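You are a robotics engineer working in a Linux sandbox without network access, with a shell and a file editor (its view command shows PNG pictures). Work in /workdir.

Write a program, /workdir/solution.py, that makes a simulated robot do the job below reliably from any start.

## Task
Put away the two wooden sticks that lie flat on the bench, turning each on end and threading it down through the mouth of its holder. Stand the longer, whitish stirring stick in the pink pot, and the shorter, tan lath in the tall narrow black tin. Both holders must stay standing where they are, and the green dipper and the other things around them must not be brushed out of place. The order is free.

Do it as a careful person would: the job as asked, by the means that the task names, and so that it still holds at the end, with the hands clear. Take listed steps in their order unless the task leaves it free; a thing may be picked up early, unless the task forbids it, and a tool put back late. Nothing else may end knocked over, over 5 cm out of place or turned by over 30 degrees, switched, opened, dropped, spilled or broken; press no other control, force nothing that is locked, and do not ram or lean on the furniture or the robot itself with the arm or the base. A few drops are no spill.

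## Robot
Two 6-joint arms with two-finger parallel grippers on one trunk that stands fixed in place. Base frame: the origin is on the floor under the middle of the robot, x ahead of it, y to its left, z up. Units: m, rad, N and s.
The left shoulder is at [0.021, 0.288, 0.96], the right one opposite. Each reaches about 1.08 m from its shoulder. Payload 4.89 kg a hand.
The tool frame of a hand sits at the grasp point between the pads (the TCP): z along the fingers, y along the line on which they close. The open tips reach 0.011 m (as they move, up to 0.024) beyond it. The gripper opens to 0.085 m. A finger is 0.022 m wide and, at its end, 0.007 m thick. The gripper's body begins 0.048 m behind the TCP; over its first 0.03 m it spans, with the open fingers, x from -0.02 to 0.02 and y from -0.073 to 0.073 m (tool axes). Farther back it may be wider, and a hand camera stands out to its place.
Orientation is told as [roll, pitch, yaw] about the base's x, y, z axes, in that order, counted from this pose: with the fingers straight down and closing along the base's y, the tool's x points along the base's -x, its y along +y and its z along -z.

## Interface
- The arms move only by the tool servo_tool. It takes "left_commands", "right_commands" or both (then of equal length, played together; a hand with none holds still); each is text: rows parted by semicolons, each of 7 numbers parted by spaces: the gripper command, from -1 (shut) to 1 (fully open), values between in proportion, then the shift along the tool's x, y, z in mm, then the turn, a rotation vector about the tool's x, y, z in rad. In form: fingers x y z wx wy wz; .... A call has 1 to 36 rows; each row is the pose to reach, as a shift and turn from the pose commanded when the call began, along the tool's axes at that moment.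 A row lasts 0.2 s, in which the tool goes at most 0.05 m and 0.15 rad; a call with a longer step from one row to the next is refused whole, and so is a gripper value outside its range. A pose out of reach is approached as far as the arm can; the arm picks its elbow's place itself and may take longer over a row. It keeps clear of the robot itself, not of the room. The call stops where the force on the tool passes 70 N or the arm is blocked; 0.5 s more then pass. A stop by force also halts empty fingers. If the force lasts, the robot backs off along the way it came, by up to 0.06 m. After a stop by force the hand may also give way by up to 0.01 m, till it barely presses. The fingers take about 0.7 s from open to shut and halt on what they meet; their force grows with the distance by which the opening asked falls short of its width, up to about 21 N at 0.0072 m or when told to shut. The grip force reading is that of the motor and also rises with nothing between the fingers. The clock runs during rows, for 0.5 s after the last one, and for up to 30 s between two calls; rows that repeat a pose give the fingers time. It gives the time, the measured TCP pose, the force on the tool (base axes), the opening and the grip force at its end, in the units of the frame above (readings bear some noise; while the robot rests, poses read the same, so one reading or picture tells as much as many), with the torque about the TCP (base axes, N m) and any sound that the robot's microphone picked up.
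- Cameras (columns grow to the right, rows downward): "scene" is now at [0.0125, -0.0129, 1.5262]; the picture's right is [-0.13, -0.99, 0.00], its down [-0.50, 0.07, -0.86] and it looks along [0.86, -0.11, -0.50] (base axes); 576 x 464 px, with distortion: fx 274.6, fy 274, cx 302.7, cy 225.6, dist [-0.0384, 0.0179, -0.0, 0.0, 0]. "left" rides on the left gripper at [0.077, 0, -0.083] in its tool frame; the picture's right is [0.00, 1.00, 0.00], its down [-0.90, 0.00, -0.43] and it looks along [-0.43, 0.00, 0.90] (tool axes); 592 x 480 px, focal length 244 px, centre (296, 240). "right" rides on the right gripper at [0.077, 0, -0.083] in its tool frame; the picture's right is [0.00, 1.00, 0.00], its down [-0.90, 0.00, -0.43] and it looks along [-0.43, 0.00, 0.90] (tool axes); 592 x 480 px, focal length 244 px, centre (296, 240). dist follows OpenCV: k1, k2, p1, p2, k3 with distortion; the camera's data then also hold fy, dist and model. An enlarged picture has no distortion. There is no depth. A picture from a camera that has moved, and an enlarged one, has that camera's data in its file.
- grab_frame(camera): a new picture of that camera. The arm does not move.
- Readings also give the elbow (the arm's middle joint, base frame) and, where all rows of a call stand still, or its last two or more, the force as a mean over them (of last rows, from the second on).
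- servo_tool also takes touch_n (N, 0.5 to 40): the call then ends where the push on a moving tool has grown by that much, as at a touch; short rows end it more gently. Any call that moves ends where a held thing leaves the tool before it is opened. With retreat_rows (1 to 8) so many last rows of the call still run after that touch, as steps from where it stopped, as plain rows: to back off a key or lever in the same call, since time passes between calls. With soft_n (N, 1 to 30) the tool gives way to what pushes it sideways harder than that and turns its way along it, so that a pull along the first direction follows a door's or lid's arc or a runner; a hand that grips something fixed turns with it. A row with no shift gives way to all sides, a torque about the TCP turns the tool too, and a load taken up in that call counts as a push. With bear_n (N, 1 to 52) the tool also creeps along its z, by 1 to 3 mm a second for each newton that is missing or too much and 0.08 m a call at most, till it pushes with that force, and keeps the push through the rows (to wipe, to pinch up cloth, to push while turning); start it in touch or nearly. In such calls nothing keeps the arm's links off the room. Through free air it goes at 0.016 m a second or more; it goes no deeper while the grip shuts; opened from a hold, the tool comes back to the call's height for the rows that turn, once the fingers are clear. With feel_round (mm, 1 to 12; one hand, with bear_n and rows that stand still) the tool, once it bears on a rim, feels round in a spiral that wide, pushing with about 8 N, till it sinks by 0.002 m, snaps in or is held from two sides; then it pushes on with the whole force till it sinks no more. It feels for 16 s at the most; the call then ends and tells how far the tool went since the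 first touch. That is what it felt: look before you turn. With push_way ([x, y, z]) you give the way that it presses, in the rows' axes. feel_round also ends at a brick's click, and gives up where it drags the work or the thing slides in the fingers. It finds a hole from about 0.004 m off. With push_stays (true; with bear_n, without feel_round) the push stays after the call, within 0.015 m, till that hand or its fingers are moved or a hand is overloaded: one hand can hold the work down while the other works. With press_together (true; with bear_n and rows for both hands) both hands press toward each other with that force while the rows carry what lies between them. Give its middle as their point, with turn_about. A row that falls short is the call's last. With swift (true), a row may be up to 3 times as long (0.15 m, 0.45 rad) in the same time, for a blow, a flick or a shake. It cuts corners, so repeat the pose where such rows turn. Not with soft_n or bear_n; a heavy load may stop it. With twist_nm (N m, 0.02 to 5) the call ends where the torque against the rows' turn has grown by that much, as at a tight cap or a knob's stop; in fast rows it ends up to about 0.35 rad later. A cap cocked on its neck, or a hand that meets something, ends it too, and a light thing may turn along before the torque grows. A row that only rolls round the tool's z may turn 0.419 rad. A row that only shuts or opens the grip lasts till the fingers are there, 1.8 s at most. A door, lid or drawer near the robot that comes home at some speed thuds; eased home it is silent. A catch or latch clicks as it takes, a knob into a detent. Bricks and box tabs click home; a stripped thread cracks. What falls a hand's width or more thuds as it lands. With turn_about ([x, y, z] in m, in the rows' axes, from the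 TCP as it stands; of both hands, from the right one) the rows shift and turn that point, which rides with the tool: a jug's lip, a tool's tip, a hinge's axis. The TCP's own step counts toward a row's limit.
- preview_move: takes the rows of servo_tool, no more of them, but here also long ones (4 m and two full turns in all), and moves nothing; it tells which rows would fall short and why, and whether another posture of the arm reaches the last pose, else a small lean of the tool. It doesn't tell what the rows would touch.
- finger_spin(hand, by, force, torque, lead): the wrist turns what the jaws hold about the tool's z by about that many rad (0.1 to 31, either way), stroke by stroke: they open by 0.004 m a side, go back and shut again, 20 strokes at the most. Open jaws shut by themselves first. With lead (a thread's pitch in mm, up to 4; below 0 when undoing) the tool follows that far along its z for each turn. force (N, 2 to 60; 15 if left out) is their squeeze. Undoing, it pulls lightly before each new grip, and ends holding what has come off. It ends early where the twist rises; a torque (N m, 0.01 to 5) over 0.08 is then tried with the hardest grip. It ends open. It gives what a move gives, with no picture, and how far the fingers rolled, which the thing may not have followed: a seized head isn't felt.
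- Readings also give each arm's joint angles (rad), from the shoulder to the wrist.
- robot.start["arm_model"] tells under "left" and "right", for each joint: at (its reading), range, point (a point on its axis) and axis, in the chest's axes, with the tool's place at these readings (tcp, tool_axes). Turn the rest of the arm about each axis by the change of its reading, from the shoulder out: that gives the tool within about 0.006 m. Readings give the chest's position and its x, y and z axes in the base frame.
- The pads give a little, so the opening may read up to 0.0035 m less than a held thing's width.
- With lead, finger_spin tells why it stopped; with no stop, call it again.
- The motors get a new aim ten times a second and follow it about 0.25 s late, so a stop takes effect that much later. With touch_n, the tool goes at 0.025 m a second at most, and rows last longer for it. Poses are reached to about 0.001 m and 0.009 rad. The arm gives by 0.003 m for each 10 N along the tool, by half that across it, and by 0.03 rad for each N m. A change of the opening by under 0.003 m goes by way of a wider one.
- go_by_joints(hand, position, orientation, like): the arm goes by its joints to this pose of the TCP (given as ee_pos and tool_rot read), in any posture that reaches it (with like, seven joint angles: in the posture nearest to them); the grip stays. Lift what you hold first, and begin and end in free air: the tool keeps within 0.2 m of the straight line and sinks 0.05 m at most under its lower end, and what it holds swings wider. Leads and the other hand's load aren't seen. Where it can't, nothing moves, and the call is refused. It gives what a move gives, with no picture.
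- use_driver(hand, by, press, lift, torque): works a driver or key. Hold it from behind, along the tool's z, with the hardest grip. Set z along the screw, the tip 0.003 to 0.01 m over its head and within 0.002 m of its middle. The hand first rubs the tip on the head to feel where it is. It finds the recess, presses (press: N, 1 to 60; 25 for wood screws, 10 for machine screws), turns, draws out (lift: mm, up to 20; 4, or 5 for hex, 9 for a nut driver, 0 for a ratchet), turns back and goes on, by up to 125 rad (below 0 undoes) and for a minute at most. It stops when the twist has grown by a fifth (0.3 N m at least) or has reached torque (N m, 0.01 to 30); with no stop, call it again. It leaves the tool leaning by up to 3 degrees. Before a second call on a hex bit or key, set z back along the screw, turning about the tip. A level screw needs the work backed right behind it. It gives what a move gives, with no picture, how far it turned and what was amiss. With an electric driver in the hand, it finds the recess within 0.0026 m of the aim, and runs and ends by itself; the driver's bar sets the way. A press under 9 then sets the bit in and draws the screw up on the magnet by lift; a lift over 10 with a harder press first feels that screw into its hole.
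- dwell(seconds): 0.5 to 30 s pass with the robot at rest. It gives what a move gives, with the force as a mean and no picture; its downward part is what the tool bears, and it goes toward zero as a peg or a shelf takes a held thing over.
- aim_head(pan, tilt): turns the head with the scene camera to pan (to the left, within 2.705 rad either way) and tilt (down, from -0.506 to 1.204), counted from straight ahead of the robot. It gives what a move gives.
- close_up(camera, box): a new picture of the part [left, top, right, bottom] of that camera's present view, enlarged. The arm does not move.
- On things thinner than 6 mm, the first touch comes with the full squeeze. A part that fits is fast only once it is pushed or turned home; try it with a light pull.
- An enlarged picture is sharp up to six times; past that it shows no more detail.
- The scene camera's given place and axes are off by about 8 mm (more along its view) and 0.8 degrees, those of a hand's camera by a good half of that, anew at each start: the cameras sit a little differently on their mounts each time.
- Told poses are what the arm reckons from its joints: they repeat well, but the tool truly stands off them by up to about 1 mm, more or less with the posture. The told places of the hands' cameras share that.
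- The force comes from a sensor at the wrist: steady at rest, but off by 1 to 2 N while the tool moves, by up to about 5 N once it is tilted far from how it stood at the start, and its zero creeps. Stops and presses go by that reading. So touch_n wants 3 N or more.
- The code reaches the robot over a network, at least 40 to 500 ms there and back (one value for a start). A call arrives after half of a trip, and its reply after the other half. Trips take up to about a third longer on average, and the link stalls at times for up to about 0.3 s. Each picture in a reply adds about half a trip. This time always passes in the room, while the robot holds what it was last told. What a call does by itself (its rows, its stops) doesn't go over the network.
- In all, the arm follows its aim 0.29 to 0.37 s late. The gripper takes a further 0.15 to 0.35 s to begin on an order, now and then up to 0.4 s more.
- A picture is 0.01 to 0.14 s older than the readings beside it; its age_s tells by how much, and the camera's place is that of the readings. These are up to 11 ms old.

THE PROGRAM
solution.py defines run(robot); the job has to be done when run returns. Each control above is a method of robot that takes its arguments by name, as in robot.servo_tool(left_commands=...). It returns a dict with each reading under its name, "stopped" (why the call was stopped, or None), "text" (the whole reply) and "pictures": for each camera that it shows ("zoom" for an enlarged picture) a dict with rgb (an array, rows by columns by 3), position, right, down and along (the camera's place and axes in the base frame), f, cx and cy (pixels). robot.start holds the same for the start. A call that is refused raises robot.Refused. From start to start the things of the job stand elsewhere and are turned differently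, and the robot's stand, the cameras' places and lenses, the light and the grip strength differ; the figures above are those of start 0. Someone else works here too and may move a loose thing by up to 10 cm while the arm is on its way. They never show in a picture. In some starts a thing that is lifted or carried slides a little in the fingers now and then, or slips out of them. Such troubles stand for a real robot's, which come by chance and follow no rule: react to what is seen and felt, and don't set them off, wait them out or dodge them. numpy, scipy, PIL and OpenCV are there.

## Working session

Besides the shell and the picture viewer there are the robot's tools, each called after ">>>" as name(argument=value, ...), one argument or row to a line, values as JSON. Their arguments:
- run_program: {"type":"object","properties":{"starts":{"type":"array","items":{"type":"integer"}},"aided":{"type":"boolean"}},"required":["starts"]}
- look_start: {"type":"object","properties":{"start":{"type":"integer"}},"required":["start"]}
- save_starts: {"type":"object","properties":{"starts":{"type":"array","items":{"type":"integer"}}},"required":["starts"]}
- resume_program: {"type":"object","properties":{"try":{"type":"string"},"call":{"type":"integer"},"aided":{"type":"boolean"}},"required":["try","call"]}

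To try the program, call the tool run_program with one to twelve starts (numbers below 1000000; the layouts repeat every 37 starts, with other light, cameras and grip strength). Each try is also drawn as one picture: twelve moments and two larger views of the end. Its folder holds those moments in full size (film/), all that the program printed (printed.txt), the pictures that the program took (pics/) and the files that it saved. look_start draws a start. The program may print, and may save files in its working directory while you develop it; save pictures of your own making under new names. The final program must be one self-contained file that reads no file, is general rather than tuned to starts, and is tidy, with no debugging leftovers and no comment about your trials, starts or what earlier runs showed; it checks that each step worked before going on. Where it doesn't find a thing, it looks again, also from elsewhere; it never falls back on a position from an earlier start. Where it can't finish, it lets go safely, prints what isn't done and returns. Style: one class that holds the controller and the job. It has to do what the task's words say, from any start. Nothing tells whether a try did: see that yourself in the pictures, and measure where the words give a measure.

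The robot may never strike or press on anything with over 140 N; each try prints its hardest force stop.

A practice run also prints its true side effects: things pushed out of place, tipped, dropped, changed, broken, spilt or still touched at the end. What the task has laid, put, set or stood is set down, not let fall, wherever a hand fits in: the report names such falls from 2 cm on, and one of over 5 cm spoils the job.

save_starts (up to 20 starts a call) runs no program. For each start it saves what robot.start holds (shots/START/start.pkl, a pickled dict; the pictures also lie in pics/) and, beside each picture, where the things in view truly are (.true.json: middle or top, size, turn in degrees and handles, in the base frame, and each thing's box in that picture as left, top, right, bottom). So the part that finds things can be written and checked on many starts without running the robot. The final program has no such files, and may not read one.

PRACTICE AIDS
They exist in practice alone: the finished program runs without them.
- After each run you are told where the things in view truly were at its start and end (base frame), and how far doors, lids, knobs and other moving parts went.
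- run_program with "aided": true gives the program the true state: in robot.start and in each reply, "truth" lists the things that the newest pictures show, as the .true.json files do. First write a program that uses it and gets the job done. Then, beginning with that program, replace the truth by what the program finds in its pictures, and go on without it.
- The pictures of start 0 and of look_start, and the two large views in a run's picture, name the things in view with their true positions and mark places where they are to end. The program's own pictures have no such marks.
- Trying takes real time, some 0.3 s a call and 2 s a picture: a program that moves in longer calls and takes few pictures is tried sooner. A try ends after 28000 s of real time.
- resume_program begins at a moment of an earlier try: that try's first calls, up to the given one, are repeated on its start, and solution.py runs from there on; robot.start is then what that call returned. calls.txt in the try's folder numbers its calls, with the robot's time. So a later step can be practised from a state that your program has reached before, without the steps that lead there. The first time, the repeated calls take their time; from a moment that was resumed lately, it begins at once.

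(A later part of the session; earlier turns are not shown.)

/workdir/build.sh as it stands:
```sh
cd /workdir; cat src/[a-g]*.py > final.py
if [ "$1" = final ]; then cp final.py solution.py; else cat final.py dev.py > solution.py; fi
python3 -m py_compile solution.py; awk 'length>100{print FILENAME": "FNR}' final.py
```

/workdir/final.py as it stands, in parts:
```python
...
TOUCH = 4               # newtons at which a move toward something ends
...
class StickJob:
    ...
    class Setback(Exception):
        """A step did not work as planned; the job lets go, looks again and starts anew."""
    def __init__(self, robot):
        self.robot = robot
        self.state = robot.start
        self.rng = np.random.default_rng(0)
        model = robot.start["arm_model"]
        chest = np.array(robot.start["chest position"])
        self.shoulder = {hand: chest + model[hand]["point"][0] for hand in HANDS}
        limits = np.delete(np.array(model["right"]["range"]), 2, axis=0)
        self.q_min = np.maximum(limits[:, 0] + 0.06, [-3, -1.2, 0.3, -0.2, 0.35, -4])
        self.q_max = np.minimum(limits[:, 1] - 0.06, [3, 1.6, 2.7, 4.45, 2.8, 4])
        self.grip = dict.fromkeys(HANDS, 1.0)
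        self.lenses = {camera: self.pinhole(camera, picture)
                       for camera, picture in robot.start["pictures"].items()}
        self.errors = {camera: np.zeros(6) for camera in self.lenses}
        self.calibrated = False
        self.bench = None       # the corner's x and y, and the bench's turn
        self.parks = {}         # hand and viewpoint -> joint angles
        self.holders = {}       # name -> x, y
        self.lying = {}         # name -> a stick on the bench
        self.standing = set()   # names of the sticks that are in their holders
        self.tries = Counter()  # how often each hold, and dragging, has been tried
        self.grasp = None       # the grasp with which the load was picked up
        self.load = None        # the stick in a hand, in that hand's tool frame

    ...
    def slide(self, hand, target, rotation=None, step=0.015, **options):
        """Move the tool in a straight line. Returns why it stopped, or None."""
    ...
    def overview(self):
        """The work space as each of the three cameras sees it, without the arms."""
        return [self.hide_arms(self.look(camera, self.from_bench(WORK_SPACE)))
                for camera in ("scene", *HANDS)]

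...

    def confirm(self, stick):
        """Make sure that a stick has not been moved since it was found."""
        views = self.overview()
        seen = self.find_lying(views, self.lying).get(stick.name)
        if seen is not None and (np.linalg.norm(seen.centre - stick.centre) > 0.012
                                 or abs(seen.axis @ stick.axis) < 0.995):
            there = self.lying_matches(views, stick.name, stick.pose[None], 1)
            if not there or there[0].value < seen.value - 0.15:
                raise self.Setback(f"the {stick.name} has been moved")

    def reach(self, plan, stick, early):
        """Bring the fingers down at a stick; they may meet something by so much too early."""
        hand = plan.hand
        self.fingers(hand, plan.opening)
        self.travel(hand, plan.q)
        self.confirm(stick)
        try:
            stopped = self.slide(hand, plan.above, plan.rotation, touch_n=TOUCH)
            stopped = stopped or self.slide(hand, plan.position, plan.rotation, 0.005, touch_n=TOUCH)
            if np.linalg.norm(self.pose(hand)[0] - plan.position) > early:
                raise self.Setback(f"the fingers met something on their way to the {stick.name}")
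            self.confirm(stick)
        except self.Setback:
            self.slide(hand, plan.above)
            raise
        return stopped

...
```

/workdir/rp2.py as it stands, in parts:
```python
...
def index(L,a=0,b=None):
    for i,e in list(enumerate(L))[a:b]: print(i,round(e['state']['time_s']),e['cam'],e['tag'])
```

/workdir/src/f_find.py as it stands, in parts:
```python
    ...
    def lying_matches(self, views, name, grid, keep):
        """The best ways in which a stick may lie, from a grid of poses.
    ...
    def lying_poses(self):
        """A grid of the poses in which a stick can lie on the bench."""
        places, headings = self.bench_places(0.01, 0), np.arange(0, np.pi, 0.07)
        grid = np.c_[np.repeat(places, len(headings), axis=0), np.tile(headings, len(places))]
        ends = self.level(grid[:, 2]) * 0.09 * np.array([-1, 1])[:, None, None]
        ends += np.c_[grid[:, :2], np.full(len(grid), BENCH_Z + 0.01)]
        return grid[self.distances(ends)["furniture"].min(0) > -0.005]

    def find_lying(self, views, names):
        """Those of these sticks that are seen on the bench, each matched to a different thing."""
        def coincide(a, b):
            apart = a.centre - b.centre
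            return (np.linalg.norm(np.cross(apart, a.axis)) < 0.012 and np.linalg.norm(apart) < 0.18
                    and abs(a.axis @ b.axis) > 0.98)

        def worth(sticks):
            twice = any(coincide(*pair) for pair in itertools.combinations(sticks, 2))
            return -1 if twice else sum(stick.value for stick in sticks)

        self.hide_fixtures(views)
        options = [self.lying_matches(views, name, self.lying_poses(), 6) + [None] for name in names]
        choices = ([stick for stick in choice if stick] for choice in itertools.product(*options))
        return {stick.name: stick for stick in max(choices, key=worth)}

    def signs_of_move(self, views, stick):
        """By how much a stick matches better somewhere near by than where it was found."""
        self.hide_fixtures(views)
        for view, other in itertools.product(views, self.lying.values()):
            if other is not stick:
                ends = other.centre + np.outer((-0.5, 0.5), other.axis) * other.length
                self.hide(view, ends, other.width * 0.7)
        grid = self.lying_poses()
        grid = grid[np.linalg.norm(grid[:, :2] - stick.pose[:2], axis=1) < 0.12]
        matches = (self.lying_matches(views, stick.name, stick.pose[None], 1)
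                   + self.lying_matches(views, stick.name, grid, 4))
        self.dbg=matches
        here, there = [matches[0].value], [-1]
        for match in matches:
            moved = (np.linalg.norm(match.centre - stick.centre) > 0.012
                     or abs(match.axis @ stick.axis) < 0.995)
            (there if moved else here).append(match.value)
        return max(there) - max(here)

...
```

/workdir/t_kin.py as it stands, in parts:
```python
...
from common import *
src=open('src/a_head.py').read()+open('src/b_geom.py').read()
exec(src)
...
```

```bash
cd /workdir && cat src/c_plan.py src/d_move.py
```

```text
    # ------------------------------------------------------------------ planning

    def sight(self, hand, q, eye, targets):
        """How widely the lines of sight from eye to the targets pass an arm."""
        centres, radii, is_working = self.balls(hand, np.nan_to_num(q), 0.02)
        eye = eye[..., None, None, :]
        centres, radii = centres[..., ~is_working, None, :] - eye, radii[~is_working, None]
        rays = np.asarray(targets) - eye
        along = np.clip((centres * rays).sum(-1) / (rays ** 2).sum(-1), 0, 1)
        return (np.linalg.norm(centres - along[..., None] * rays, axis=-1) - radii).min((-1, -2))

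    def plan_viewpoint(self, hand, target, eye):
        """Joint angles with the hand's camera near eye and aimed at target.

        The arm keeps out of the head's view, and the camera looks past the other arm.
        """
        eyes = eye + self.rng.normal(size=(800, 3)) * [0.12, 0.12, 0.06]
        ray = self.unit(target - eyes)
        under = self.unit(np.cross(ray, np.cross(ray, UP)))
        rotation = self.axes(under, ray + 0.17 * under)
        q = self.joints_for(hand, eyes - rotation @ CAMERA_PLACE, rotation)
        gap = self.clearance(hand, q, FULL_OPENING)
        work = self.from_bench([(x, y, z) for x, z in ((0.03, BENCH_Z), (0.12, BENCH_Z + 0.2))
                                for y in (0.05, 0.3, 0.55, 0.8)])
        sights = (self.sight(hand, q, self.eye("scene"), work),
                  self.sight(OTHER[hand], self.joints(OTHER[hand]), eyes, [target]))
        value = (4 * np.minimum(gap, 0.04) - np.linalg.norm(eyes - eye, axis=1)
                 + 3 * np.minimum(sights, 0.02).sum(0))
        if gap.max() <= CLEARANCE:
            raise self.Setback(f"there is no place from which the {hand} hand can look")
        return q[np.argmax(np.where(gap > CLEARANCE, value, -np.inf))]

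    def plan_route(self, hand, goal):
        """A clear curve through the joint angles from the present posture to goal.

        A load is carried low and over the bench's free part, where it can be found if it slips.
        """
        start, opening, load = self.joints(hand), self.opening(hand), self.load_of(hand)
        ends = self.clearance(hand, np.array([start, goal]), opening, load) - 0.001

        def curve(inner, count):
            t = np.linspace(0, 1, count)[:, None]
            inner = np.clip(inner.reshape(-1, 2, 1, 6), self.q_min, self.q_max)
            return ((1 - t) ** 3 * start + 3 * t * (1 - t) ** 2 * inner[:, 0]
                    + 3 * t * t * (1 - t) * inner[:, 1] + t ** 3 * goal)

        def needed(count):
            t = np.linspace(0, 1, count)
            return np.minimum(np.minimum(ends[0] + 0.1 * t, ends[1] + 0.1 * (1 - t)), CLEARANCE)

        def score(inner):
            q = curve(inner, 26)
            gap = self.clearance(hand, q, opening, load)
            cost = (0.3 * np.linalg.norm(np.diff(q, axis=1), axis=2).sum(1)
                    + 300 * (np.maximum(0.04 - gap, 0) ** 2).sum(1)
                    + 100 * np.maximum(needed(26) + 0.001 - gap, 0).sum(1))
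            if load is not None:
                links = self.links(hand, q)
                middle = links.position + links.rotation @ self.along_load(load, load.length / 2)
                x, y, z = np.moveaxis(self.to_bench(middle), -1, 0)
                off_bench = (np.maximum(0.1 - x, 0)
                             + np.clip(np.minimum(x - 0.14, y - TRAY[2] + 0.05), 0, None))
                cost += (10 * off_bench + 3 * (z - BENCH_Z)).mean(1)
            return -cost

        inner = np.linspace(start, goal, 4)[1:3].ravel()
        straight = curve(inner, 120)[0]
        least = self.clearance(hand, straight, opening, load).min()
        if load is None and least > np.clip(ends.min(), CLEARANCE, 0.03):
            return straight
        for width in (1.0, 1.5, 2.0, 1.0, 1.5, 2.5):
            spread = width * np.tile([0.2, 0.25, 0.3, 0.4, 0.25, 0.5], 2)
            path = curve(self.maximise(score, inner, spread, rounds=10, count=120)[0], 120)[0]
            if (self.clearance(hand, path, opening, load) >= needed(120)).all():
                return path
        raise self.Setback(f"there is no clear route for the {hand} arm")

    def plan_threading(self, load, least=CLEARANCE, stay=0.0):
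        """The best side from which to lower the load into its holder, or None.

        stay weighs how much it matters to keep near the arm's present posture.
        """
        hand, holder = load.hand, STICKS[load.name]["holder"]
        mouth = self.mouth(holder)
        across = self.level(np.radians(np.arange(-180, 180, 5.0)))
        in_tool = self.axes(np.array([0.0, 1.0, 0.0]), self.held_line(load.pose)[1])
        rotation = self.axes(across, -UP) @ in_tool.T
        foot = rotation @ self.along_load(load, load.length)
        high = mouth + UP * HOVER - foot
        low = high - UP * (HOVER + HOLDERS[holder]["height"] - HOLDER_FLOOR)
        away = low - APPROACH * rotation[..., 2]
        gap = np.minimum(
            self.line_clearance(hand, high, low, rotation, load.width, load, (holder, "bench")),
            self.line_clearance(hand, low, away, rotation, load.width + RELEASE, None, (holder,)))
        if gap.max() <= least:
            return None
        q = self.joints_for(hand, high, rotation)
        sights = [self.sight(hand, q, self.eye(camera), [mouth, mouth + 0.1 * UP])
                  for camera in ("scene", OTHER[hand])]
        value = (np.minimum(gap, 0.025) + 0.5 * np.minimum(sights, 0.04).sum(0)
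                 - 0.01 * (q[:, 4] - np.pi / 2) ** 2
                 - stay * np.linalg.norm(q - self.joints(hand), axis=1))
        i = np.argmax(np.where(gap > least, value, -np.inf))
        return SimpleNamespace(q=q[i], high=high[i], low=low[i], rotation=rotation[i])

    def held(self, hand, stick, grip, pitch, depth):
        """The stick as a load, with the finger tips reaching past its middle by depth."""
        return SimpleNamespace(hand=hand, name=stick.name, length=stick.length, width=stick.width,
                               height=stick.height,
                               pose=np.array([self.tip(stick.width) - depth, 0, grip, pitch, 0]))

    def workable_holds(self, stick):
        """The (hand, grip, pitch) with which the stick could be threaded into its holder.

        If there are any, only those count that still work when it sits a little differently.
        """
        def works(hand, grip, pitch, slips):
            loads = (self.held(hand, stick, grip + along, pitch + about, 0.003)
                     for along, about in slips)
            return all(self.plan_threading(load) is not None for load in loads)

        holds = itertools.product(HANDS, STICKS[stick.name]["grips"], (0.0, 0.26, 0.52, 0.78))
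        holds = [hold for hold in holds if works(*hold, [(0, 0)])]
        return [hold for hold in holds if works(*hold, [(0.004, -0.08), (-0.004, 0.08)])] or holds

    def plan_grasp(self, stick, holds):
        """The best grasp near one end of a lying stick with one of these holds, or None.

        The hand's camera is on the side of the stick's free end. Fingers that come askew swing
        the stick round as they shut. Each try with a hold makes the others more welcome.
        """
        opening, best = STICKS[stick.name]["width"] + 0.02, None
        for hand in HANDS:
            ways = [(*hold[1:], self.tries[hold], end, roll, yaw)
                    for hold in holds if hold[0] == hand for end in (1, -1)
                    for yaw in np.linspace(-0.24, 0.24, 5) for roll in np.linspace(-0.21, 0.21, 7)]
            if not ways:
                continue
            grip, pitch, tries, end, roll, yaw = np.array(ways).T
            free = stick.axis * end[:, None]
            rotation = (self.turn(UP * yaw[:, None]) @ self.turn(free * roll[:, None])
                        @ self.axes(free, free * np.tan(pitch)[:, None] - UP))
            rise = np.abs(rotation[:, 2])
            depth = (stick.height / 2 - 0.002 - PAD_HALF_WIDTH * rise[:, 0]
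                     - (opening / 2 + PAD_THICKNESS) * rise[:, 1]) / rise[:, 2]
            pinched = stick.centre - free * (stick.length / 2 - grip[:, None])
            position = pinched - rotation[..., 2] * (self.tip(stick.width) - depth[:, None])
            before = position - APPROACH * rotation[..., 2]
            gap = np.minimum(*[self.line_clearance(hand, start, position, rotation, opening, None,
                                                   ("bench", stick.name), 3)
                               for start in (before, position + LIFT * UP)])
            swung = (free + np.cross(UP * yaw[:, None], free)) * (stick.length - grip[:, None])
            room = self.room(stick, np.linspace(pinched, pinched + swung, 8)).min(0)
            gap[(depth < -0.0062) | (np.abs(yaw) > 0.01) & (room < stick.width)] = -1
            q = self.joints_for(hand, before, rotation)
            value = (np.minimum(gap, 0.02) - 0.3 * (roll ** 2 + yaw ** 2) + 0.08 * grip + depth
                     - 0.01 * pitch ** 2 - 0.004 * np.abs(q[:, 5]) / np.pi - 0.0015 * tries)
            i = np.argmax(np.where(gap > CLEARANCE, value, -np.inf))
            if gap[i] > CLEARANCE and (best is None or value[i] > best.value):
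                best = SimpleNamespace(hand=hand, opening=opening, q=q[i], above=before[i],
                                       position=position[i], rotation=rotation[i], value=value[i],
                                       hold=(hand, grip[i], pitch[i]), pull=None,
                                       load=self.held(hand, stick, grip[i], pitch[i], depth[i]))
        return best

    def room(self, stick, points, without=()):
        """How far points of a stick are from the nearest other thing on the bench."""
        return np.minimum.reduce([distance for name, distance in self.distances(points).items()
                                  if name not in ("bench", stick.name, *without)])

    def dragged(self, stick, along, pull):
        """Where a stick comes to lie if it is pulled at a point along it."""
        spread = stick.length ** 2 / 12
        share = spread / (spread + along ** 2)
        axis = self.unit(stick.axis + pull * share * along / spread)
        return SimpleNamespace(**{**vars(stick), "centre": stick.centre + pull * share,
                                  "axis": axis})

    def slides_freely(self, stick, along, pull):
        """Whether the dragged stick stays on the bench and away from the other things."""
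        stages = [self.dragged(stick, along, pull * f) for f in np.linspace(0, 1, 5)]
        points = np.array([s.centre + s.axis * np.linspace(-0.5, 0.5, 11)[:, None] * s.length
                           for s in stages])
        loose = self.room(stick, points, ["furniture"]).min(1)
        x = self.to_bench(points[-1])[:, 0]
        return (loose[1:].min() > min(0.035, loose[0]) and self.room(stick, points[-1]).min() > 0
                and x.min() > -0.02 and x.mean() > 0.035)

    def plan_hook(self, hand, stick, along, pull):
        """How the shut fingers reach behind the stick and pull it, or None.

        They lean toward the pull and to the side, and show the stick any of their four faces.
        """
        way = self.unit(pull)
        side = np.cross(UP, way)
        ways = itertools.product((0.015, 0.009, 0.003), np.arange(4) * np.pi / 2,
                                 (-0.4, 0, 0.2, 0.35, 0.5, 0.6, 0.7, 0.8), np.arange(-2, 3) * 0.4)
        beyond, spin, lean, tilt = np.array(list(ways)).T[..., None]
        rotation = (self.axes(side, side * np.tan(tilt) - way * np.tan(lean) - UP)
                    @ self.turn(UP * spin))
        ahead, below = (np.abs(axis @ rotation)[:, :2] @ [[PAD_HALF_WIDTH], [PAD_THICKNESS]]
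                        for axis in (way, UP))
        rear = (abs(way @ stick.axis) * stick.length + abs(side @ stick.axis) * stick.width) / 2
        position = (stick.centre + stick.axis * along - way * (rear + beyond + ahead)
                    + UP * (0.004 + below - stick.height / 2) - self.tip(0) * rotation[..., 2])
        above = position + 0.025 * UP
        before = above - 0.05 * rotation[..., 2]
        legs = ((before, above), (position, position + pull), (position + pull, above + pull))
        gap = np.minimum.reduce([self.line_clearance(hand, a, b, rotation, 0, None,
                                                     ("bench", stick.name), 3) for a, b in legs])
        if gap.max() <= CLEARANCE:
            return None
        q = self.joints_for(hand, before, rotation)
        overhang = (stick.height - 0.004) * np.tan(np.maximum(lean, 0))
        flaws = (np.maximum(overhang + 0.005 - beyond, 0) + 0.005 * np.abs(lean)
                 + 0.01 * np.abs(tilt))
        value = np.minimum(gap - 0.012, 0) - flaws[:, 0] - 0.001 * np.abs(q[:, 5])
        i = np.argmax(np.where(gap > CLEARANCE, value, -np.inf))
        return SimpleNamespace(hand=hand, opening=0.0, q=q[i], above=above[i], position=position[i],
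                               rotation=rotation[i], value=value[i], pull=pull, beyond=beyond[i,0], way=(beyond[i,0],spin[i,0],lean[i,0],tilt[i,0]), outcome=self.dragged(stick, along, pull))

    @staticmethod
    def best(plans):
        return max(filter(None, plans), key=lambda plan: plan.value, default=None)

    def plan_drag(self, stick, holds, plan_next):
        """The best pull, sideways or lengthwise, after which the next step can be planned."""
        across, plans = np.cross(UP, stick.axis), []
        ways = [(across, along) for along in (0, -0.25, 0.25, -0.42, 0.42)] + [(stick.axis, 0)]
        for sign, (way, along) in itertools.product((1, -1), ways):
            for distance in (0.025, 0.05, 0.075, 0.1, 0.13, 0.16):
                pull, point = sign * distance * way, along * stick.length
                if distance * abs(along) > 0.045 or not self.slides_freely(stick, point, pull):
                    break
                hook = self.best(self.plan_hook(hand, stick, point, pull) for hand in HANDS)
                if hook is None:
                    break
                sequel = plan_next(self.dragged(stick, point, pull), holds)
                if sequel is not None:
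                    hook.value += (sequel.value - 0.04 * distance - 0.03 * abs(along)
                                   - 0.01 * abs(way @ stick.axis) - 0.0015 * self.tries["drag"])
                    plans.append(hook)
        return self.best(plans)

    def plan_step(self, stick, holds):
        """A good grasp; else the better of a poor grasp and a pull that prepares one; or None."""
        grasp = self.plan_grasp(stick, holds)
        if grasp is not None and grasp.value > 0:
            return grasp
        return self.best([grasp, self.plan_drag(stick, holds, self.plan_grasp)])
    # ------------------------------------------------------------------ motion

    def servo(self, hand, shifts, turns, **options):
        rows = "; ".join(" ".join(f"{v:.4f}" for v in (self.grip[hand], *shift * 1000, *turn))
                         for shift, turn in zip(shifts, turns))
        try:
            self.state = self.robot.servo_tool(**{hand + "_commands": rows}, **options)
        except self.robot.Refused as refusal:
            raise self.Setback(f"a move was refused: {refusal}") from refusal
        return self.state["stopped"]

    def follow(self, hand, positions, rotations, **options):
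        """Lead the tool through the poses, one a row. Returns why it stopped, or None."""
        while len(positions):
            position, rotation = self.pose(hand)
            turns = Rotation.from_matrix(rotation.T @ rotations[:MAX_ROWS]).as_rotvec()
            count = int(np.cumprod(np.linalg.norm(turns, axis=1) < 2.3).sum())
            stopped = self.servo(hand, (positions[:count] - position) @ rotation, turns[:count],
                                 **options)
            if stopped:
                return stopped
            positions, rotations = positions[count:], rotations[count:]
        return None

    def slide(self, hand, target, rotation=None, step=0.015, **options):
        """Move the tool in a straight line. Returns why it stopped, or None."""
        position, start = self.pose(hand)
        turn = np.zeros(3)
        if rotation is not None:
            turn = Rotation.from_matrix(rotation @ start.T).as_rotvec()
        rows = int(max(np.linalg.norm(target - position) / step, np.linalg.norm(turn) / 0.06)) + 1
        share = np.arange(1, rows + 1)[:, None] / rows
        return self.follow(hand, position + share * (target - position),
                           self.turn(share * turn) @ start, **options)

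    def sweep(self, hand, path):
        """Follow a path of joint angles, easing in and out."""
        links = self.links(hand, path)
        turns = Rotation.from_matrix(links.rotation[1:] @ np.swapaxes(links.rotation[:-1], 1, 2))
        effort = np.maximum(np.linalg.norm(np.diff(links.position, axis=0), axis=1) / ROW_SHIFT,
                            turns.magnitude() / ROW_TURN)
        done = np.r_[0, np.cumsum(effort + 1e-9)]
        t = np.linspace(0, 1, int(1.5 * done[-1]) + 3)[1:]
        wanted = done[-1] * t * t * (3 - 2 * t)
        links = self.links(hand, np.column_stack([np.interp(wanted, done, q) for q in path.T]))
        stopped = self.follow(hand, links.position, links.rotation)
        if stopped:
            raise self.Setback(f"the {hand} arm was {stopped}")
        if np.abs(self.joints(hand) - path[-1]).max() > 0.1:
            raise self.Setback(f"the {hand} arm did not get where it was sent")

    def back_away(self, hand):
        """Get an empty hand into the open by short straight moves that only gain room."""
        for _ in range(5):
            position, rotation = self.pose(hand)
            steps = position + np.multiply.outer(np.linspace(0, 0.03, 4),
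                                                 self.unit(DIRECTIONS @ rotation.T))
            q = self.joints_for(hand, steps, np.broadcast_to(rotation, steps.shape + (3,)))
            gaps = self.clearance(hand, q, self.opening(hand))
            gain = np.where(gaps.min(0) > gaps[0] - 0.001, gaps[-1] - gaps[0], 0)
            best = np.argmax(gain - 0.003 * DIRECTIONS[:, 2])
            if gaps[0, 0] > 0.015 or gain[best] < 0.003:
                return
            self.slide(hand, steps[-1, best], touch_n=8)

    def travel(self, hand, goal):
        """Go to the joint angles by a clear route."""
        if np.abs(self.joints(hand) - goal).max() > 0.015:
            if self.load_of(hand) is None:
                self.back_away(hand)
            self.sweep(hand, self.plan_route(hand, goal))

    def fingers(self, hand, opening):
        self.grip[hand] = min(2 * opening / FULL_OPENING - 1, 1.0)
        self.servo(hand, np.zeros((1, 3)), np.zeros((1, 3)))

    def raise_hand(self, hand):
        """Lift a hand and draw it in along its arm's own plane, before the room is known."""
        position, rotation = self.pose(hand)
        out = self.level(self.joints(hand)[0]) * self.mirror(hand)
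        reach = (position - self.shoulder[hand]) @ out
        self.slide(hand, position + 0.08 * UP, step=0.03)
        self.slide(hand, position + (0.42 - reach) * out + (1.38 - position[2]) * UP, step=0.03)

    def park(self, viewpoint=0):
        """Take both hands to where their cameras overlook the bench, the lower one first."""
        for hand in sorted(HANDS, key=lambda hand: self.pose(hand)[0][2]):
            goal = self.parks.get((hand, viewpoint))
            if goal is None or self.clearance(hand, goal[None], FULL_OPENING)[0] <= CLEARANCE:
                places = self.from_bench(VIEWPOINTS[viewpoint][hand])
                goal = self.parks[hand, viewpoint] = self.plan_viewpoint(hand, *places)
            self.travel(hand, goal)

    def aim_head(self, pan, tilt):
        self.state = self.robot.aim_head(pan=float(pan), tilt=float(tilt))
        picture = self.robot.grab_frame(camera="scene")["pictures"]["scene"]
        self.lenses["scene"] = self.pinhole("scene", picture)
```

```bash
cd /workdir && cat src/e_see.py; cat rp2.py; cat t29.py
```

```text
    # ------------------------------------------------------------------ pictures

    def mount(self, camera):
        """The pose of what carries a camera: its hand, or the base for the head."""
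        return self.pose(camera) if camera in HANDS else (np.zeros(3), np.eye(3))

    def pinhole(self, camera, picture):
        """A picture's camera as it is told, in the frame of its mount."""
        position, rotation = self.mount(camera)
        axes = np.column_stack([picture[name] for name in ("right", "down", "along")])
        told = (picture["position"] - position) @ rotation, rotation.T @ axes
        return SimpleNamespace(camera=camera, mount=(position, rotation), told=told, f=picture["f"],
                               centre=np.array([picture["cx"], picture["cy"]]) - 0.5,
                               size=np.array(picture["rgb"].shape[1::-1]))

    def place(self, view, error=None):
        """Set a view's eye and axes, corrected for how its camera sits on the mount."""
        position, rotation = view.mount
        error = self.errors[view.camera] if error is None else error
        view.eye = position + (view.told[0] + error[..., :3]) @ rotation.T
        view.axes = rotation @ self.turn(error[..., 3:]) @ view.told[1]
        return view

    @staticmethod
    def project(view, points):
        """Pixels and depths of points."""
        seen = (np.asarray(points) - view.eye) @ view.axes
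        depth = np.maximum(seen[..., 2:], 0.02)
        return view.centre + view.f * seen[..., :2] / depth, depth

    def look(self, camera, points=None, margin=0.02):
        """A new view from a camera, enlarged to the points if there are any."""
        lens = self.lenses[camera]
        low, high = np.zeros(2), lens.size
        if points is not None:
            lens.mount = self.mount(camera)
            pixels, depth = self.project(self.place(lens), points)
            low = np.clip((pixels - margin * lens.f / depth).min(0), 0, lens.size - 80)
            high = np.clip((pixels + margin * lens.f / depth).max(0), low + 80, lens.size)
        reply = self.robot.close_up(camera=camera, box=[int(v) for v in (*low, *high)])
        return self.develop(camera, reply["pictures"]["zoom"])

    def overview(self):
        """The work space as each of the three cameras sees it, without the arms."""
        return [self.hide_arms(self.look(camera, self.from_bench(WORK_SPACE)))
                for camera in ("scene", *HANDS)]

    def develop(self, camera, picture):
        """A view with its map of edges: at each pixel their doubled direction, and a mask.

        What is washed out by glare counts as out of sight.
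        """
        view = self.place(self.pinhole(camera, picture))
        view.colour = cv2.GaussianBlur(np.log(picture["rgb"] + np.float32(30)), (0, 0), 0.9)
        gx, gy = (cv2.Sobel(view.colour, -1, dx, 1 - dx, scale=0.125) for dx in (1, 0))
        xx, yy, xy = (gx * gx).sum(2), (gy * gy).sum(2), (gx * gy).sum(2)
        energy = (xx + yy) / 2 + cv2.GaussianBlur(xx + yy, (0, 0), 3) + FAINT_EDGE ** 2
        legible = cv2.erode(cv2.blur(picture["rgb"], (3, 3)).min(2), np.ones((3, 3))) < 250
        view.edges = np.dstack([(xx - yy) / energy, 2 * xy / energy, legible])
        view.blurred = {}
        return view

    def hide(self, view, centres, radii):
        """Blank out the part of a view that is covered by the hull of these balls."""
        points = centres[:, None] + np.reshape(radii, (-1, 1, 1)) * self.unit(DIRECTIONS)
        pixels, depth = self.project(view, points.reshape(-1, 3))
        if (depth > 0.02).any():
            hull = cv2.convexHull(pixels[depth[:, 0] > 0.02].astype(np.int32))
            cv2.fillConvexPoly(view.edges, hull, (0, 0, 0))
            view.blurred = {}

    def hide_arms(self, view):
        for hand in HANDS:
            centres, radii, _ = self.present_balls(hand)
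            position, rotation = self.pose(hand)
            for side in (1, -1):
                finger = (radii < 0.012) & ((centres - position) @ rotation[:, 1] * side > 0)
                self.hide(view, centres[finger], radii[finger])
            large = (radii > 0.012) & (np.linalg.norm(centres - view.eye, axis=1) > 0.07)
            for centre, radius in zip(centres[large], radii[large]):
                self.hide(view, centre[None], radius + 0.003)
        return view

    def hide_holder(self, view, name):
        rim = self.mouth(name) + HOLDERS[name]["radius"] * self.level(np.arange(12) * np.pi / 6)
        self.hide(view, np.vstack([rim, rim - (HOLDERS[name]["height"] - 0.01) * UP]), 0.002)

    def hide_fixtures(self, views):
        """Blank out the tray, its lid and the holders."""
        x0, x1, y0, y1, top = TRAY
        corners = list(itertools.product((x0 + 0.01, x1), (y0 + 0.01, y1), (BENCH_Z + 0.03, top)))
        ring = np.array([*LID[:2], LID[4] - 0.01]) + LID[2] * self.level(np.arange(16) * np.pi / 8)
        for view in views:
            self.hide(view, self.from_bench(corners), 0)
            self.hide(view, self.from_bench(ring), 0.005)
            for holder in self.holders:
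                self.hide_holder(view, holder)

    # ------------------------------------------------------------------ matching

    @staticmethod
    def sample(image, pixels):
        parts = np.array_split(pixels.astype(np.float32), len(pixels) // 30000 + 1)
        return np.concatenate([cv2.remap(image, part, None, cv2.INTER_LINEAR) for part in parts])

    def agreement(self, view, outline, blur=0.0):
        """How well outlines lie on the view's edges, and the share of them that is in sight.

        An outline is a row of points, tangents and weights; blur widens the edges by about
        that many metres.
        """
        points, tangents, weights = outline
        seen = (points - view.eye[..., None, :]).astype(np.float32) @ view.axes.astype(np.float32)
        along = tangents.astype(np.float32) @ view.axes.astype(np.float32)
        depth = np.maximum(seen[..., 2:], 0.02)
        flat = seen[..., :2] / depth
        du, dv = np.moveaxis(along[..., :2] - flat * along[..., 2:], -1, 0)
        sigma = min(round(blur * view.f / np.median(depth[::37])), 30)
        if sigma not in view.blurred:
            view.blurred[sigma] = view.edges.copy()
            if sigma:
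                view.blurred[sigma][..., :2] = (cv2.GaussianBlur(view.edges[..., :2], (0, 0), sigma)
                                                * np.hypot(1, sigma / 1.5))
        samples = self.sample(view.blurred[sigma], view.centre + view.f * flat)
        cosine, sine, shown = np.moveaxis(samples, -1, 0)
        response = (cosine * (dv * dv - du * du) - 2 * sine * du * dv) / (du * du + dv * dv + 1e-9)
        counted = np.maximum(weights, 0)
        total = counted.sum(-1) + 1e-9
        return (weights * response).sum(-1) / total, (counted * shown).sum(-1) / total

    def matcher(self, views, model, toll=0.0):
        """The score of a model's poses: its agreement, less a toll on what is in sight."""
        def score(poses, blur=0.0):
            results = (self.agreement(view, model(poses, view), blur) for view in views)
            return sum(value - toll * shown for value, shown in results)
        return score

    def shown(self, views, model, pose):
        """How much of a model is in sight, summed over the views."""
        return sum(self.agreement(view, model(pose[None], view))[1][0] for view in views)

    def quality(self, views, model, pose):
        """The mean agreement of what is in sight of a model; low where little is in sight."""
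        return self.matcher(views, model)(pose[None])[0] / max(self.shown(views, model, pose), 0.7)

    def polish(self, score, pose, steps, blur):
        """The best pose within a step or so, matched ever more sharply; and its score."""
        for share, width in ((0.5, 0.7), (0.2, 0.3), (0, 0.15)):
            pose, value = self.maximise(lambda poses: score(poses, share * blur), pose,
                                        width * np.array(steps), len(pose) + 1, 20 * len(pose) + 4)
        return pose, value

    def search(self, score, grid, steps, blur, keep=4):
        """The best distinct poses, starting from a grid: (pose, score), the best first."""
        values = np.concatenate([score(part, blur)
                                 for part in np.array_split(grid, len(grid) // 4000 + 1)])
        found = []
        while len(found) < keep and np.isfinite(values).any():
            start = grid[np.argmax(values)]
            values[(np.abs(grid - start) < 2.5 * np.array(steps)).all(1)] = -np.inf
            found.append(self.polish(score, start, steps, blur))
        return sorted(found, key=lambda item: -item[1])

    @staticmethod
    def lattice(low, high, steps):
        spans = [np.arange(a, b + 1e-9, step) for a, b, step in zip(low, high, steps)]
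        return np.stack(np.meshgrid(*spans, indexing="ij"), axis=-1).reshape(-1, len(spans))

    # ------------------------------------------------------------------ outlines

    def line_outline(self, lines):
        """Points and tangents along lines, each given as start, end and number of points."""
        return (np.vstack([np.linspace(start, end, count) for start, end, count in lines]),
                np.vstack([[self.unit(np.subtract(end, start))] * count
                           for start, end, count in lines]))

    def pad_outline(self, position, rotation):
        """The edges of the open fingers' pads, as their own hand's camera sees them."""
        points, tangents = self.line_outline([
            ((x, side * y, z), (to_x, side * to_y, to_z), count)
            for (x, y, z), (to_x, to_y, to_z), count in PAD_EDGES for side in (1, -1)])
        return ((position + points @ rotation.T)[None], (tangents @ rotation.T)[None],
                np.ones(len(points)))

    def bench_outline(self, poses, view=None):
        """The edges of the bench, the tray and the lid; a pose is the corner's x, y and turn."""
        (x0, x1, y0, y1, top), low = TRAY, BENCH_Z - BENCH_THICKNESS
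        points, tangents = self.line_outline([
            ((0, 0.02, BENCH_Z), (0, y1, BENCH_Z), 16), ((0, 0.02, low), (0, y1, low), 16),
            ((0.02, 0, BENCH_Z), (x1 - 0.03, 0, BENCH_Z), 20),
            ((x0, y0 + 0.01, BENCH_Z), (x0, y1 - 0.02, BENCH_Z), 16),
            ((x0 + 0.03, y0 + 0.0055, top), (x1 - 0.03, y0 + 0.0055, top), 10),
            ((x1 - 0.0025, y0 + 0.02, top), (x1 - 0.0025, y0 + 0.13, top), 5)])
        angles = np.r_[np.linspace(0, 2 * np.pi, 24, endpoint=False), np.linspace(2.2, 4.1, 8)]
        rim = np.c_[np.tile(LID[:2], (32, 1)), np.repeat([LID[4], LID[3] + 0.0045], (24, 8))]
        points = np.vstack([points, rim + LID[2] * self.level(angles)])
        tangents = np.vstack([tangents, self.level(angles + np.pi / 2)])
        turn = self.turn(-UP * poses[:, 2:])
        return points @ turn + (poses * (1 - UP))[:, None], tangents @ turn, np.ones(len(points))

    def is_behind(self, holder, eye, points):
        """Whether the lines of sight to these points pass through a holder."""
        rays, (x, y, top) = points - eye, self.mouth(holder) - eye
        lengths = np.hypot(rays[..., 0], rays[..., 1]) + 1e-9
        ahead = (rays[..., 0] * x + rays[..., 1] * y) / lengths
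        inside = HOLDERS[holder]["radius"] ** 2 - (x * x + y * y - ahead ** 2)
        exits = (ahead + np.sqrt(np.abs(inside))) / lengths
        return (inside > 0) & (exits > 0) & (exits < 1) & (exits * rays[..., 2] < top)

    def holder_outline(self, name):
        """The model of a standing holder, its rim and its sides; its pose is x and y.

        What the other holder hides of it is moved out of the picture.
        """
        z, r = np.array(HOLDERS[name]["profile"]).T
        heights = np.linspace(z[0], z[-1], 18)[1:-1]
        radii = np.interp(heights, z, r)
        slopes = (np.interp(heights + 0.003, z, r) - np.interp(heights - 0.003, z, r)) / 0.006
        ring = np.linspace(-np.pi, np.pi, 24, endpoint=False)
        front = np.linspace(-1.1, 1.1, 9)

        def model(poses, view):
            base = np.c_[poses, np.full(len(poses), BENCH_Z)][:, None]
            eye = view.eye - base
            facing = np.arctan2(eye[..., 1], eye[..., 0])
            cosine = (radii + slopes * (eye[..., 2] - heights)) / np.hypot(eye[..., 0], eye[..., 1])
            parts = []
            for side in (1, -1):
                out = self.level(facing + side * np.arccos(np.clip(cosine, -1, 1)))
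                parts.append((out * radii[:, None] + UP * heights[:, None],
                              out * slopes[:, None] + UP, np.abs(cosine) < 1))
            for angles, end in ((facing + ring, -1), (facing + front, 0)):
                parts.append((self.level(angles) * r[end] + UP * z[end],
                              self.level(angles + np.pi / 2), np.ones_like(angles)))
            points, tangents, weights = (np.hstack(part) for part in zip(*parts))
            points = base + points
            for other in self.holders.keys() - {name}:
                points[self.is_behind(other, view.eye, points)] = view.eye + view.axes[:, 0]
            return points, tangents, weights
        return model

    @staticmethod
    def shape(name, on_edge=False):
        """A stick's measures as it lies on its broad side, or on its narrow one."""
        spec = STICKS[name]
        width, height = sorted((spec["width"], spec["height"]), reverse=not on_edge)
        return SimpleNamespace(name=name, length=spec["length"], width=width, height=height)

    def stick_outline(self, stick, centres, rotations, eye):
        """The silhouettes of a stick. Edges that run on past its ends count against them."""
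        inset, rounding = STICKS[stick.name]["inset"], STICKS[stick.name]["rounding"]
        half = np.array([stick.length, stick.width, stick.height]) / 2 - inset
        seen = np.einsum("mi,mij->mj", eye - centres, rotations)
        facing = np.where(np.abs(seen) > half, np.sign(seen), 0)
        past = half[0] + rounding + np.array([0.008, 0.016])
        spots = (np.r_[np.linspace(-0.97, 0.97, 20) * half[0], past, -past],
                 np.array([-0.5, 0.5]) * half[1], np.array([-0.5, 0.5]) * half[2])
        worths = (np.repeat([1.0, -1.0], (20, 4)), np.full(2, 2.0), np.full(2, 1.0))
        points, tangents, weights = [], [], []
        for a, side in itertools.product(range(3), (1, -1)):
            line, b, c = np.eye(3)[a], (a + 1) % 3, (a + 2) % 3
            corner = np.zeros_like(centres)
            corner[:, b] = np.where(facing[:, c] != 0, side * facing[:, c], facing[:, b])
            corner[:, c] = np.where(facing[:, b] != 0, -side * facing[:, b], facing[:, c])
            edge = corner * half + side * rounding * self.unit(np.cross(seen - corner * half, line))
            points.append(edge[:, None] + spots[a][:, None] * line)
            tangents.append(np.broadcast_to(line, points[-1].shape))
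            weights.append(facing[:, [b, c]].any(1)[:, None] * worths[a])
        turn = np.swapaxes(rotations, 1, 2)
        return (centres[:, None] + np.hstack(points) @ turn, np.hstack(tangents) @ turn,
                np.hstack(weights))

    def lying_outline(self, stick):
        """The model of a stick that lies on the bench; a pose is its x, y and heading."""
        def model(poses, view):
            centres = np.c_[poses[:, :2], np.full(len(poses), BENCH_Z + stick.height / 2)]
            frames = self.axes(self.level(poses[:, 2]), UP)
            return self.stick_outline(stick, centres, frames, view.eye)
        return model

    def held_outline(self, load):
        """The model of the stick in a hand; a pose is as for held_line."""
        position, rotation = self.pose(load.hand)

        def model(poses, view):
            top, axis = self.held_line(poses)
            frames = rotation @ self.axes(axis, np.cross(axis, [0.0, 1.0, 0.0]))
            centres = position + (top + axis * load.length / 2) @ rotation.T
            return self.stick_outline(load, centres, frames, view.eye)
        return model

    def standing_outline(self, name):
        """The model of what a stick shows of itself above its holder.

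        A pose is where it stands on the floor and where it passes the mouth, each as x and y in
        shares of its play there, and its heading.
        """
        holder, stub = STICKS[name]["holder"], self.shape(name)
        depth = HOLDERS[holder]["height"] - HOLDER_FLOOR
        play = HOLDERS[holder]["radius"] - stub.height / 2 - 0.003
        mouth, stub.length = self.mouth(holder), stub.length - depth

        def model(poses, view):
            spots = np.pad(poses[:, :4].reshape(-1, 2, 2), ((0, 0), (0, 0), (0, 1)))
            spots *= play / np.maximum(np.linalg.norm(spots, axis=2, keepdims=True), 1)
            foot = mouth - depth * UP + spots[:, 0]
            axis = self.unit(mouth + spots[:, 1] - foot)
            frames = self.axes(axis, np.cross(axis, self.level(poses[:, 4])))
            centres = foot + axis * (depth + stub.length / 2)
            points, tangents, weights = self.stick_outline(stub, centres, frames, view.eye)
            return points, tangents, np.where(points[..., 2] > mouth[2] - 0.01, weights, 0)
        return model, np.array([0.012 / play] * 2 + [0.004 / play] * 2 + [0.4])
import pickle,numpy as np,types,time,sys,glob,cv2,os
np.set_printoptions(precision=4,suppress=True,linewidth=200)
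exec(''.join(open('/workdir/src/'+f).read() for f in sorted(os.listdir('/workdir/src')) if f[0]<'h' and f.endswith('.py')))
def load(run):
    d=pickle.load(open(f'/workdir/runs/{run}/dev.pkl','rb'))
    st=dict(d['start']); st['pictures']={c:{**p,'rgb':np.zeros(p['rgb'],np.uint8)} for c,p in d['cams'].items()}
    j=StickJob(types.SimpleNamespace(start=st))
    return j,d['log']
def setj(j,e):
    j.state=e['state']
    for k,v in pickle.loads(pickle.dumps(e['job'])).items(): setattr(j,k,v)
def pic(e): return {**e['pic'],'rgb':cv2.imdecode(e['pic']['rgb'],1)}
def view(j,e,hide=True,job=True):
    if job: setj(j,e)
    j.state=e['state']; p=pic(e); v=j.develop(e['cam'],p); v.rgb=p['rgb']
    return j.hide_arms(v) if hide else v
def draw(j,v,outs=(),im=None,scale=1):
    if im is None:
        im=(v.rgb*(0.6+0.4*v.edges[...,2:])).astype(np.uint8)
        if scale!=1: im=cv2.resize(im,None,fx=scale,fy=scale,interpolation=cv2.INTER_CUBIC)
    for (P,T,W) in outs:
        px=(j.project(v,P[0])[0]+0.5)*scale-0.5
        for p,w in zip(px,np.broadcast_to(W,P.shape[:2])[0]):
            if w!=0 and np.abs(p).max()<5000: cv2.circle(im,tuple(int(round(c*16)) for c in p),20,(255,0,0) if w>0 else (0,0,255),-1,cv2.LINE_AA,4)
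    return im
def sheet(ims,name,cols=3,w=640,h=520,labels=None):
    rows=(len(ims)+cols-1)//cols; S=np.zeros((rows*h,cols*w,3),np.uint8)
    for i,im in enumerate(ims):
        s=min(w/im.shape[1],h/im.shape[0]); im=cv2.resize(im,None,fx=s,fy=s,interpolation=cv2.INTER_AREA if s<1 else cv2.INTER_CUBIC)[:h,:w].copy()
        if labels: cv2.putText(im,str(labels[i]),(5,18),0,0.55,(255,255,0),2)
        S[i//cols*h:i//cols*h+im.shape[0],i%cols*w:i%cols*w+im.shape[1]]=im
    cv2.imwrite('/workdir/view/'+name,S[...,::-1])
def setq(j,h,q,w=0.0852):
    L=j.links(h,q); j.state=dict(j.state)
    j.state[h+'_joint angles']=list(np.insert(q,2,0)); j.state[h+'_ee_pos']=list(L.position)
    j.state[h+'_tool_rot']=list(Rotation.from_matrix(L.rotation*[-1,1,-1]).as_euler('xyz')); j.state[h+'_gripper_width']=w
def index(L,a=0,b=None):
    for i,e in list(enumerate(L))[a:b]: print(i,round(e['state']['time_s']),e['cam'],e['tag'])
from rp2 import *
runs=sorted(r[5:] for r in glob.glob('runs/01[124]*'))[int(sys.argv[1])::2]
for r in runs:
    j,L=load(r); n=0
    notes=open(f'runs/{r}/notes.txt').read().split('\n')
    for i,e in enumerate(L):
        if e['cam']=='scene' and 'confirm' in e['tag'] and n<14:
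            n+=1; t=round(e['state']['time_s'])
            name=[l for l in notes if ('PICK' in l or 'DRAG' in l) and int(l.split()[0])<=t][-1].split()[2]
            name='lath' if name=='lath' else 'stirring stick'
            alarm=any('moved' in l and abs(int(l.split()[0])-t)<=1 for l in notes)
            vs=[view(j,L[k]) for k in (i,i+1,i+2)]; st=j.lying[name]
            nxt=[x for x in L[i:] if 'confirm' in x['tag'] and x['job']['lying'].get(name) is not None and np.abs(x['job']['lying'][name].pose-st.pose).max()>0]
            d=np.linalg.norm(nxt[0]['job']['lying'][name].centre-st.centre) if nxt else -1
            v=j.signs_of_move(vs,st); b=max(j.dbg,key=lambda m:m.value)
            print(f"{v:.2f} {r} t{t} {e['tag'].split()[0]} {name[:4]} alarm={alarm} next{d*1000:.0f} here {j.dbg[0].value:.2f} best {b.value:.2f} d{np.linalg.norm(b.centre-st.centre)*1000:.0f}",flush=True)
```

```bash
cd /workdir && python3 - <<'EOF'
import re
p='src/g_job.py'; s=open(p).read()
a=s.index('    def confirm(self, stick):'); b=s.index('    def reach(self, plan')
s=s[:a]+'''    def confirm(self, stick):
        """Make sure that a stick has not been moved. Each alarm makes the next need more proof."""
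        if self.signs_of_move(self.overview(), stick) > 0.15 + 0.2 * self.tries["alarm"]:
            self.tries["alarm"] += 1
            raise self.Setback(f"the {stick.name} has been moved")

'''+s[b:]
s=s.replace('''            stopped = self.slide(hand, plan.above, plan.rotation, touch_n=TOUCH)
            stopped = stopped or self.slide(hand, plan.position, plan.rotation, 0.005, touch_n=TOUCH)
''','''            stopped = (self.slide(hand, plan.above, plan.rotation, touch_n=TOUCH)
                       or self.slide(hand, plan.position, plan.rotation, 0.005, touch_n=TOUCH))
''')
open(p,'w').write(s)
p='src/f_find.py'; s=open(p).read()
s=s.replace("        self.dbg=matches\n","")
s=s.replace('''        options = [self.lying_matches(views, name, self.lying_poses(), 6) + [None] for name in names]
''','''        grid = self.lying_poses()
        options = [self.lying_matches(views, name, grid, 6) + [None] for name in names]
''')
open(p,'w').write(s)
p='src/c_plan.py'; s=open(p).read()
a=s.index(", beyond=beyond[i,0]"); b=s.index("\n",a)
s=s[:a]+")"+s[b:]
if not s.endswith("\n\n"): pass
open(p,'w').write(s)
p='src/d_move.py'; s=open(p).read()
if not s.startswith("\n"): s="\n"+s
open(p,'w').write(s)
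p='src/b_geom.py'; s=open(p).read()
s=s.rstrip("\n")+"\n"
open(p,'w').write(s)
p='src/a_head.py'; s=open(p).read()
s=s.replace("# how often each hold, and dragging, has been tried","# of each hold and of dragging; and the alarms at a moved stick")
open(p,'w').write(s)
EOF
bash build.sh; grep -n "# ------" -B2 final.py | head -50; cat runs/014_start1493/notes.txt | head -40
```

```text
114-        self.load = None        # the stick in a hand, in that hand's tool frame
115-
116:    # ------------------------------------------------------------------ small helpers
--
155-        return best, values[order[0]]
156-
157:    # ------------------------------------------------------------------ kinematics
--
243-        return np.array([*self.holders[holder], BENCH_Z + HOLDERS[holder]["height"]])
244-
245:    # ------------------------------------------------------------------ clearance
--
358-        return self.clearance(hand, q, opening, load, touching).min(axis=0)
359-
360:    # ------------------------------------------------------------------ planning
--
609-        return self.best([grasp, self.plan_drag(stick, holds, self.plan_grasp)])
610-
611:    # ------------------------------------------------------------------ motion
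--
707-        self.lenses["scene"] = self.pinhole("scene", picture)
708-
709:    # ------------------------------------------------------------------ pictures
--
805-                self.hide_holder(view, holder)
806-
807:    # ------------------------------------------------------------------ matching
--
875-        return np.stack(np.meshgrid(*spans, indexing="ij"), axis=-1).reshape(-1, len(spans))
876-
877:    # ------------------------------------------------------------------ outlines
--
1020-        return model, np.array([0.012 / play] * 2 + [0.004 / play] * 2 + [0.4])
1021-
1022:    # ------------------------------------------------------------------ finding things
--
1191-        return self.shown([view for view in views if view.camera != load.hand], model, pose) > 0.35
1192-
1193:    # ------------------------------------------------------------------ the job
12   q bench_ 0.78 [ 0.674 -0.579 -0.   ]
26 SURVEY
26   q holder 0.63 [0.769 0.201]
26   q holder 0.82 [0.709 0.095]
26   q standi 0.32 
26   q standi 0.4 
26   lying [('lath', array([ 0.846, -0.479,  2.958]), 1.64, 0.02)]
26 ELSEWHERE 1
41   q holder 0.56 [0.77 0.2 ]
41   q holder 0.78 [0.71  0.094]
41   q standi 0.52 
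41   q standi 0.41 
41   lying [('lath', array([ 0.844, -0.479, -0.179]), 1.82, 0.02)]
41 ELSEWHERE 2
55   q holder 0.72 [0.767 0.2  ]
55   q holder 0.8 [0.708 0.094]
55   q standi 0.18 
55   q standi 0.18 
55   lying [('lath', array([ 0.842, -0.478,  2.969]), 0.75, 0.02), ('stir', array([ 0.706, -0.178,  1.471]), 0.21, 0.026)]
68 DRAG lath right [ 0.013  0.074 -0.   ] [0.015 0.    0.5   0.   ] [ 0.849 -0.436  0.858]
80   lying [('lath', array([ 0.845, -0.478, -0.193]), 0.31, 0.02), ('stir', array([ 0.706, -0.181,  1.428]), 0.47, 0.026)]
88   lying [('lath', array([ 0.709, -0.156,  1.44 ]), 0.51, 0.02)]
88 SETBACK the lath has been moved
93 SURVEY
99   q holder 0.67 [0.769 0.201]
99   q holder 0.82 [0.709 0.094]
99   q standi 0.28 
99   q standi 0.37 
99   lying [('lath', array([ 0.843, -0.479,  2.951]), 1.76, 0.02), ('stir', array([ 0.706, -0.178,  1.437]), 0.03, 0.026)]
99 DRAG lath right [ 0.014  0.074 -0.   ] [0.015 0.    0.5   0.   ] [ 0.852 -0.437  0.858]
115   lying [('lath', array([ 0.84 , -0.477,  2.953]), 0.4, 0.02), ('stir', array([ 0.706, -0.181,  1.429]), 0.5, 0.026)]
124   lying [('lath', array([ 0.709, -0.156,  1.44 ]), 0.5, 0.02)]
124 SETBACK the lath has been moved
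129 SURVEY
134   q holder 0.67 [0.769 0.201]
134   q holder 0.81 [0.709 0.095]
134   q standi 0.33 
134   q standi 0.38 
134   lying [('lath', array([ 0.845, -0.479,  2.958]), 1.78, 0.02)]
134 ELSEWHERE 1
```

```bash
cd /workdir && ls runs | tail -50; ls shots | head -50; ls shots/0; cat shots/13/pics/*scene*.true.json | head -50
```

```text
008_start266
008_start304
008_start38
008_start47
008_start76
008_start85
009_start199
009_start237
009_start275
009_start313
009_start351
009_start389
009_start427
009_start465
009_start503
009_start541
009_start579
009_start617
010_start1036
010_start1046
010_start1062
010_start1069
011_start1036
011_start1046
012_start1099
012_start1100
012_start1101
012_start1102
012_start1103
012_start1104
012_start1105
012_start1106
012_start1107
012_start1108
012_start1109
012_start1119
013_start0
013_start9
014_start1102
014_start1108
014_start1119
014_start1480
014_start1481
014_start1482
014_start1483
014_start1488
014_start1490
014_start1493
014_start1494
014_start1505
0
1
10
11
12
13
14
15
16
17
18
19
2
20
21
22
23
24
25
26
27
28
29
3
30
31
32
33
34
35
36
37
38
39
4
5
6
7
8
9
pics
start.pkl
{"time_s": 0.0, "things": [{"name": "stirring stick", "centre": [0.704, -0.18, 0.858], "size": [0.25, 0.026, 0.017], "yaw": -98.0, "tilt": 0, "foot_top_z": [0.85, 0.867], "box": [310, 264, 394, 277]}, {"name": "wooden lath", "centre": [0.843, -0.478, 0.858], "size": [0.2, 0.02, 0.016], "yaw": 169.0, "tilt": 0, "foot_top_z": [0.85, 0.866], "box": [422, 221, 440, 261]}, {"name": "dark tin", "top": [0.708, 0.094, 0.854], "size": [0.034, 0.034], "yaw": 93.0}, {"name": "green dipper", "centre": [0.952, -0.028, 1.014], "size": [0.191, 0.092, 0.066], "yaw": 122.0, "tilt": 29, "foot_top_z": [0.935, 1.093], "box": [274, 161, 322, 204]}, {"name": "tall tin", "centre":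 [0.708, 0.094, 0.935], "size": [0.052, 0.052, 0.17], "yaw": 93.0, "tilt": 0, "foot_top_z": [0.85, 1.02], "box": [249, 223, 270, 280]}, {"name": "pink pot", "centre": [0.768, 0.201, 0.925], "size": [0.11, 0.107, 0.151], "yaw": 0.0, "tilt": 0, "foot_top_z": [0.85, 1.001], "box": [204, 214, 244, 270]}, {"name": "ladle", "centre": [0.731, 0.431, 0.973], "size": [0.189, 0.122, 0.233], "yaw": 99.0, "tilt": 1, "foot_top_z": [0.855, 1.091], "box": [116, 211, 165, 267]}, {"name": "grey rag", "centre": [0.949, -0.214, 1.017], "size": [0.123, 0.081, 0.038], "yaw": -120.0, "tilt": 0, "foot_top_z": [0.998, 1.036], "box": [334, 175, 373, 197]}]}
```

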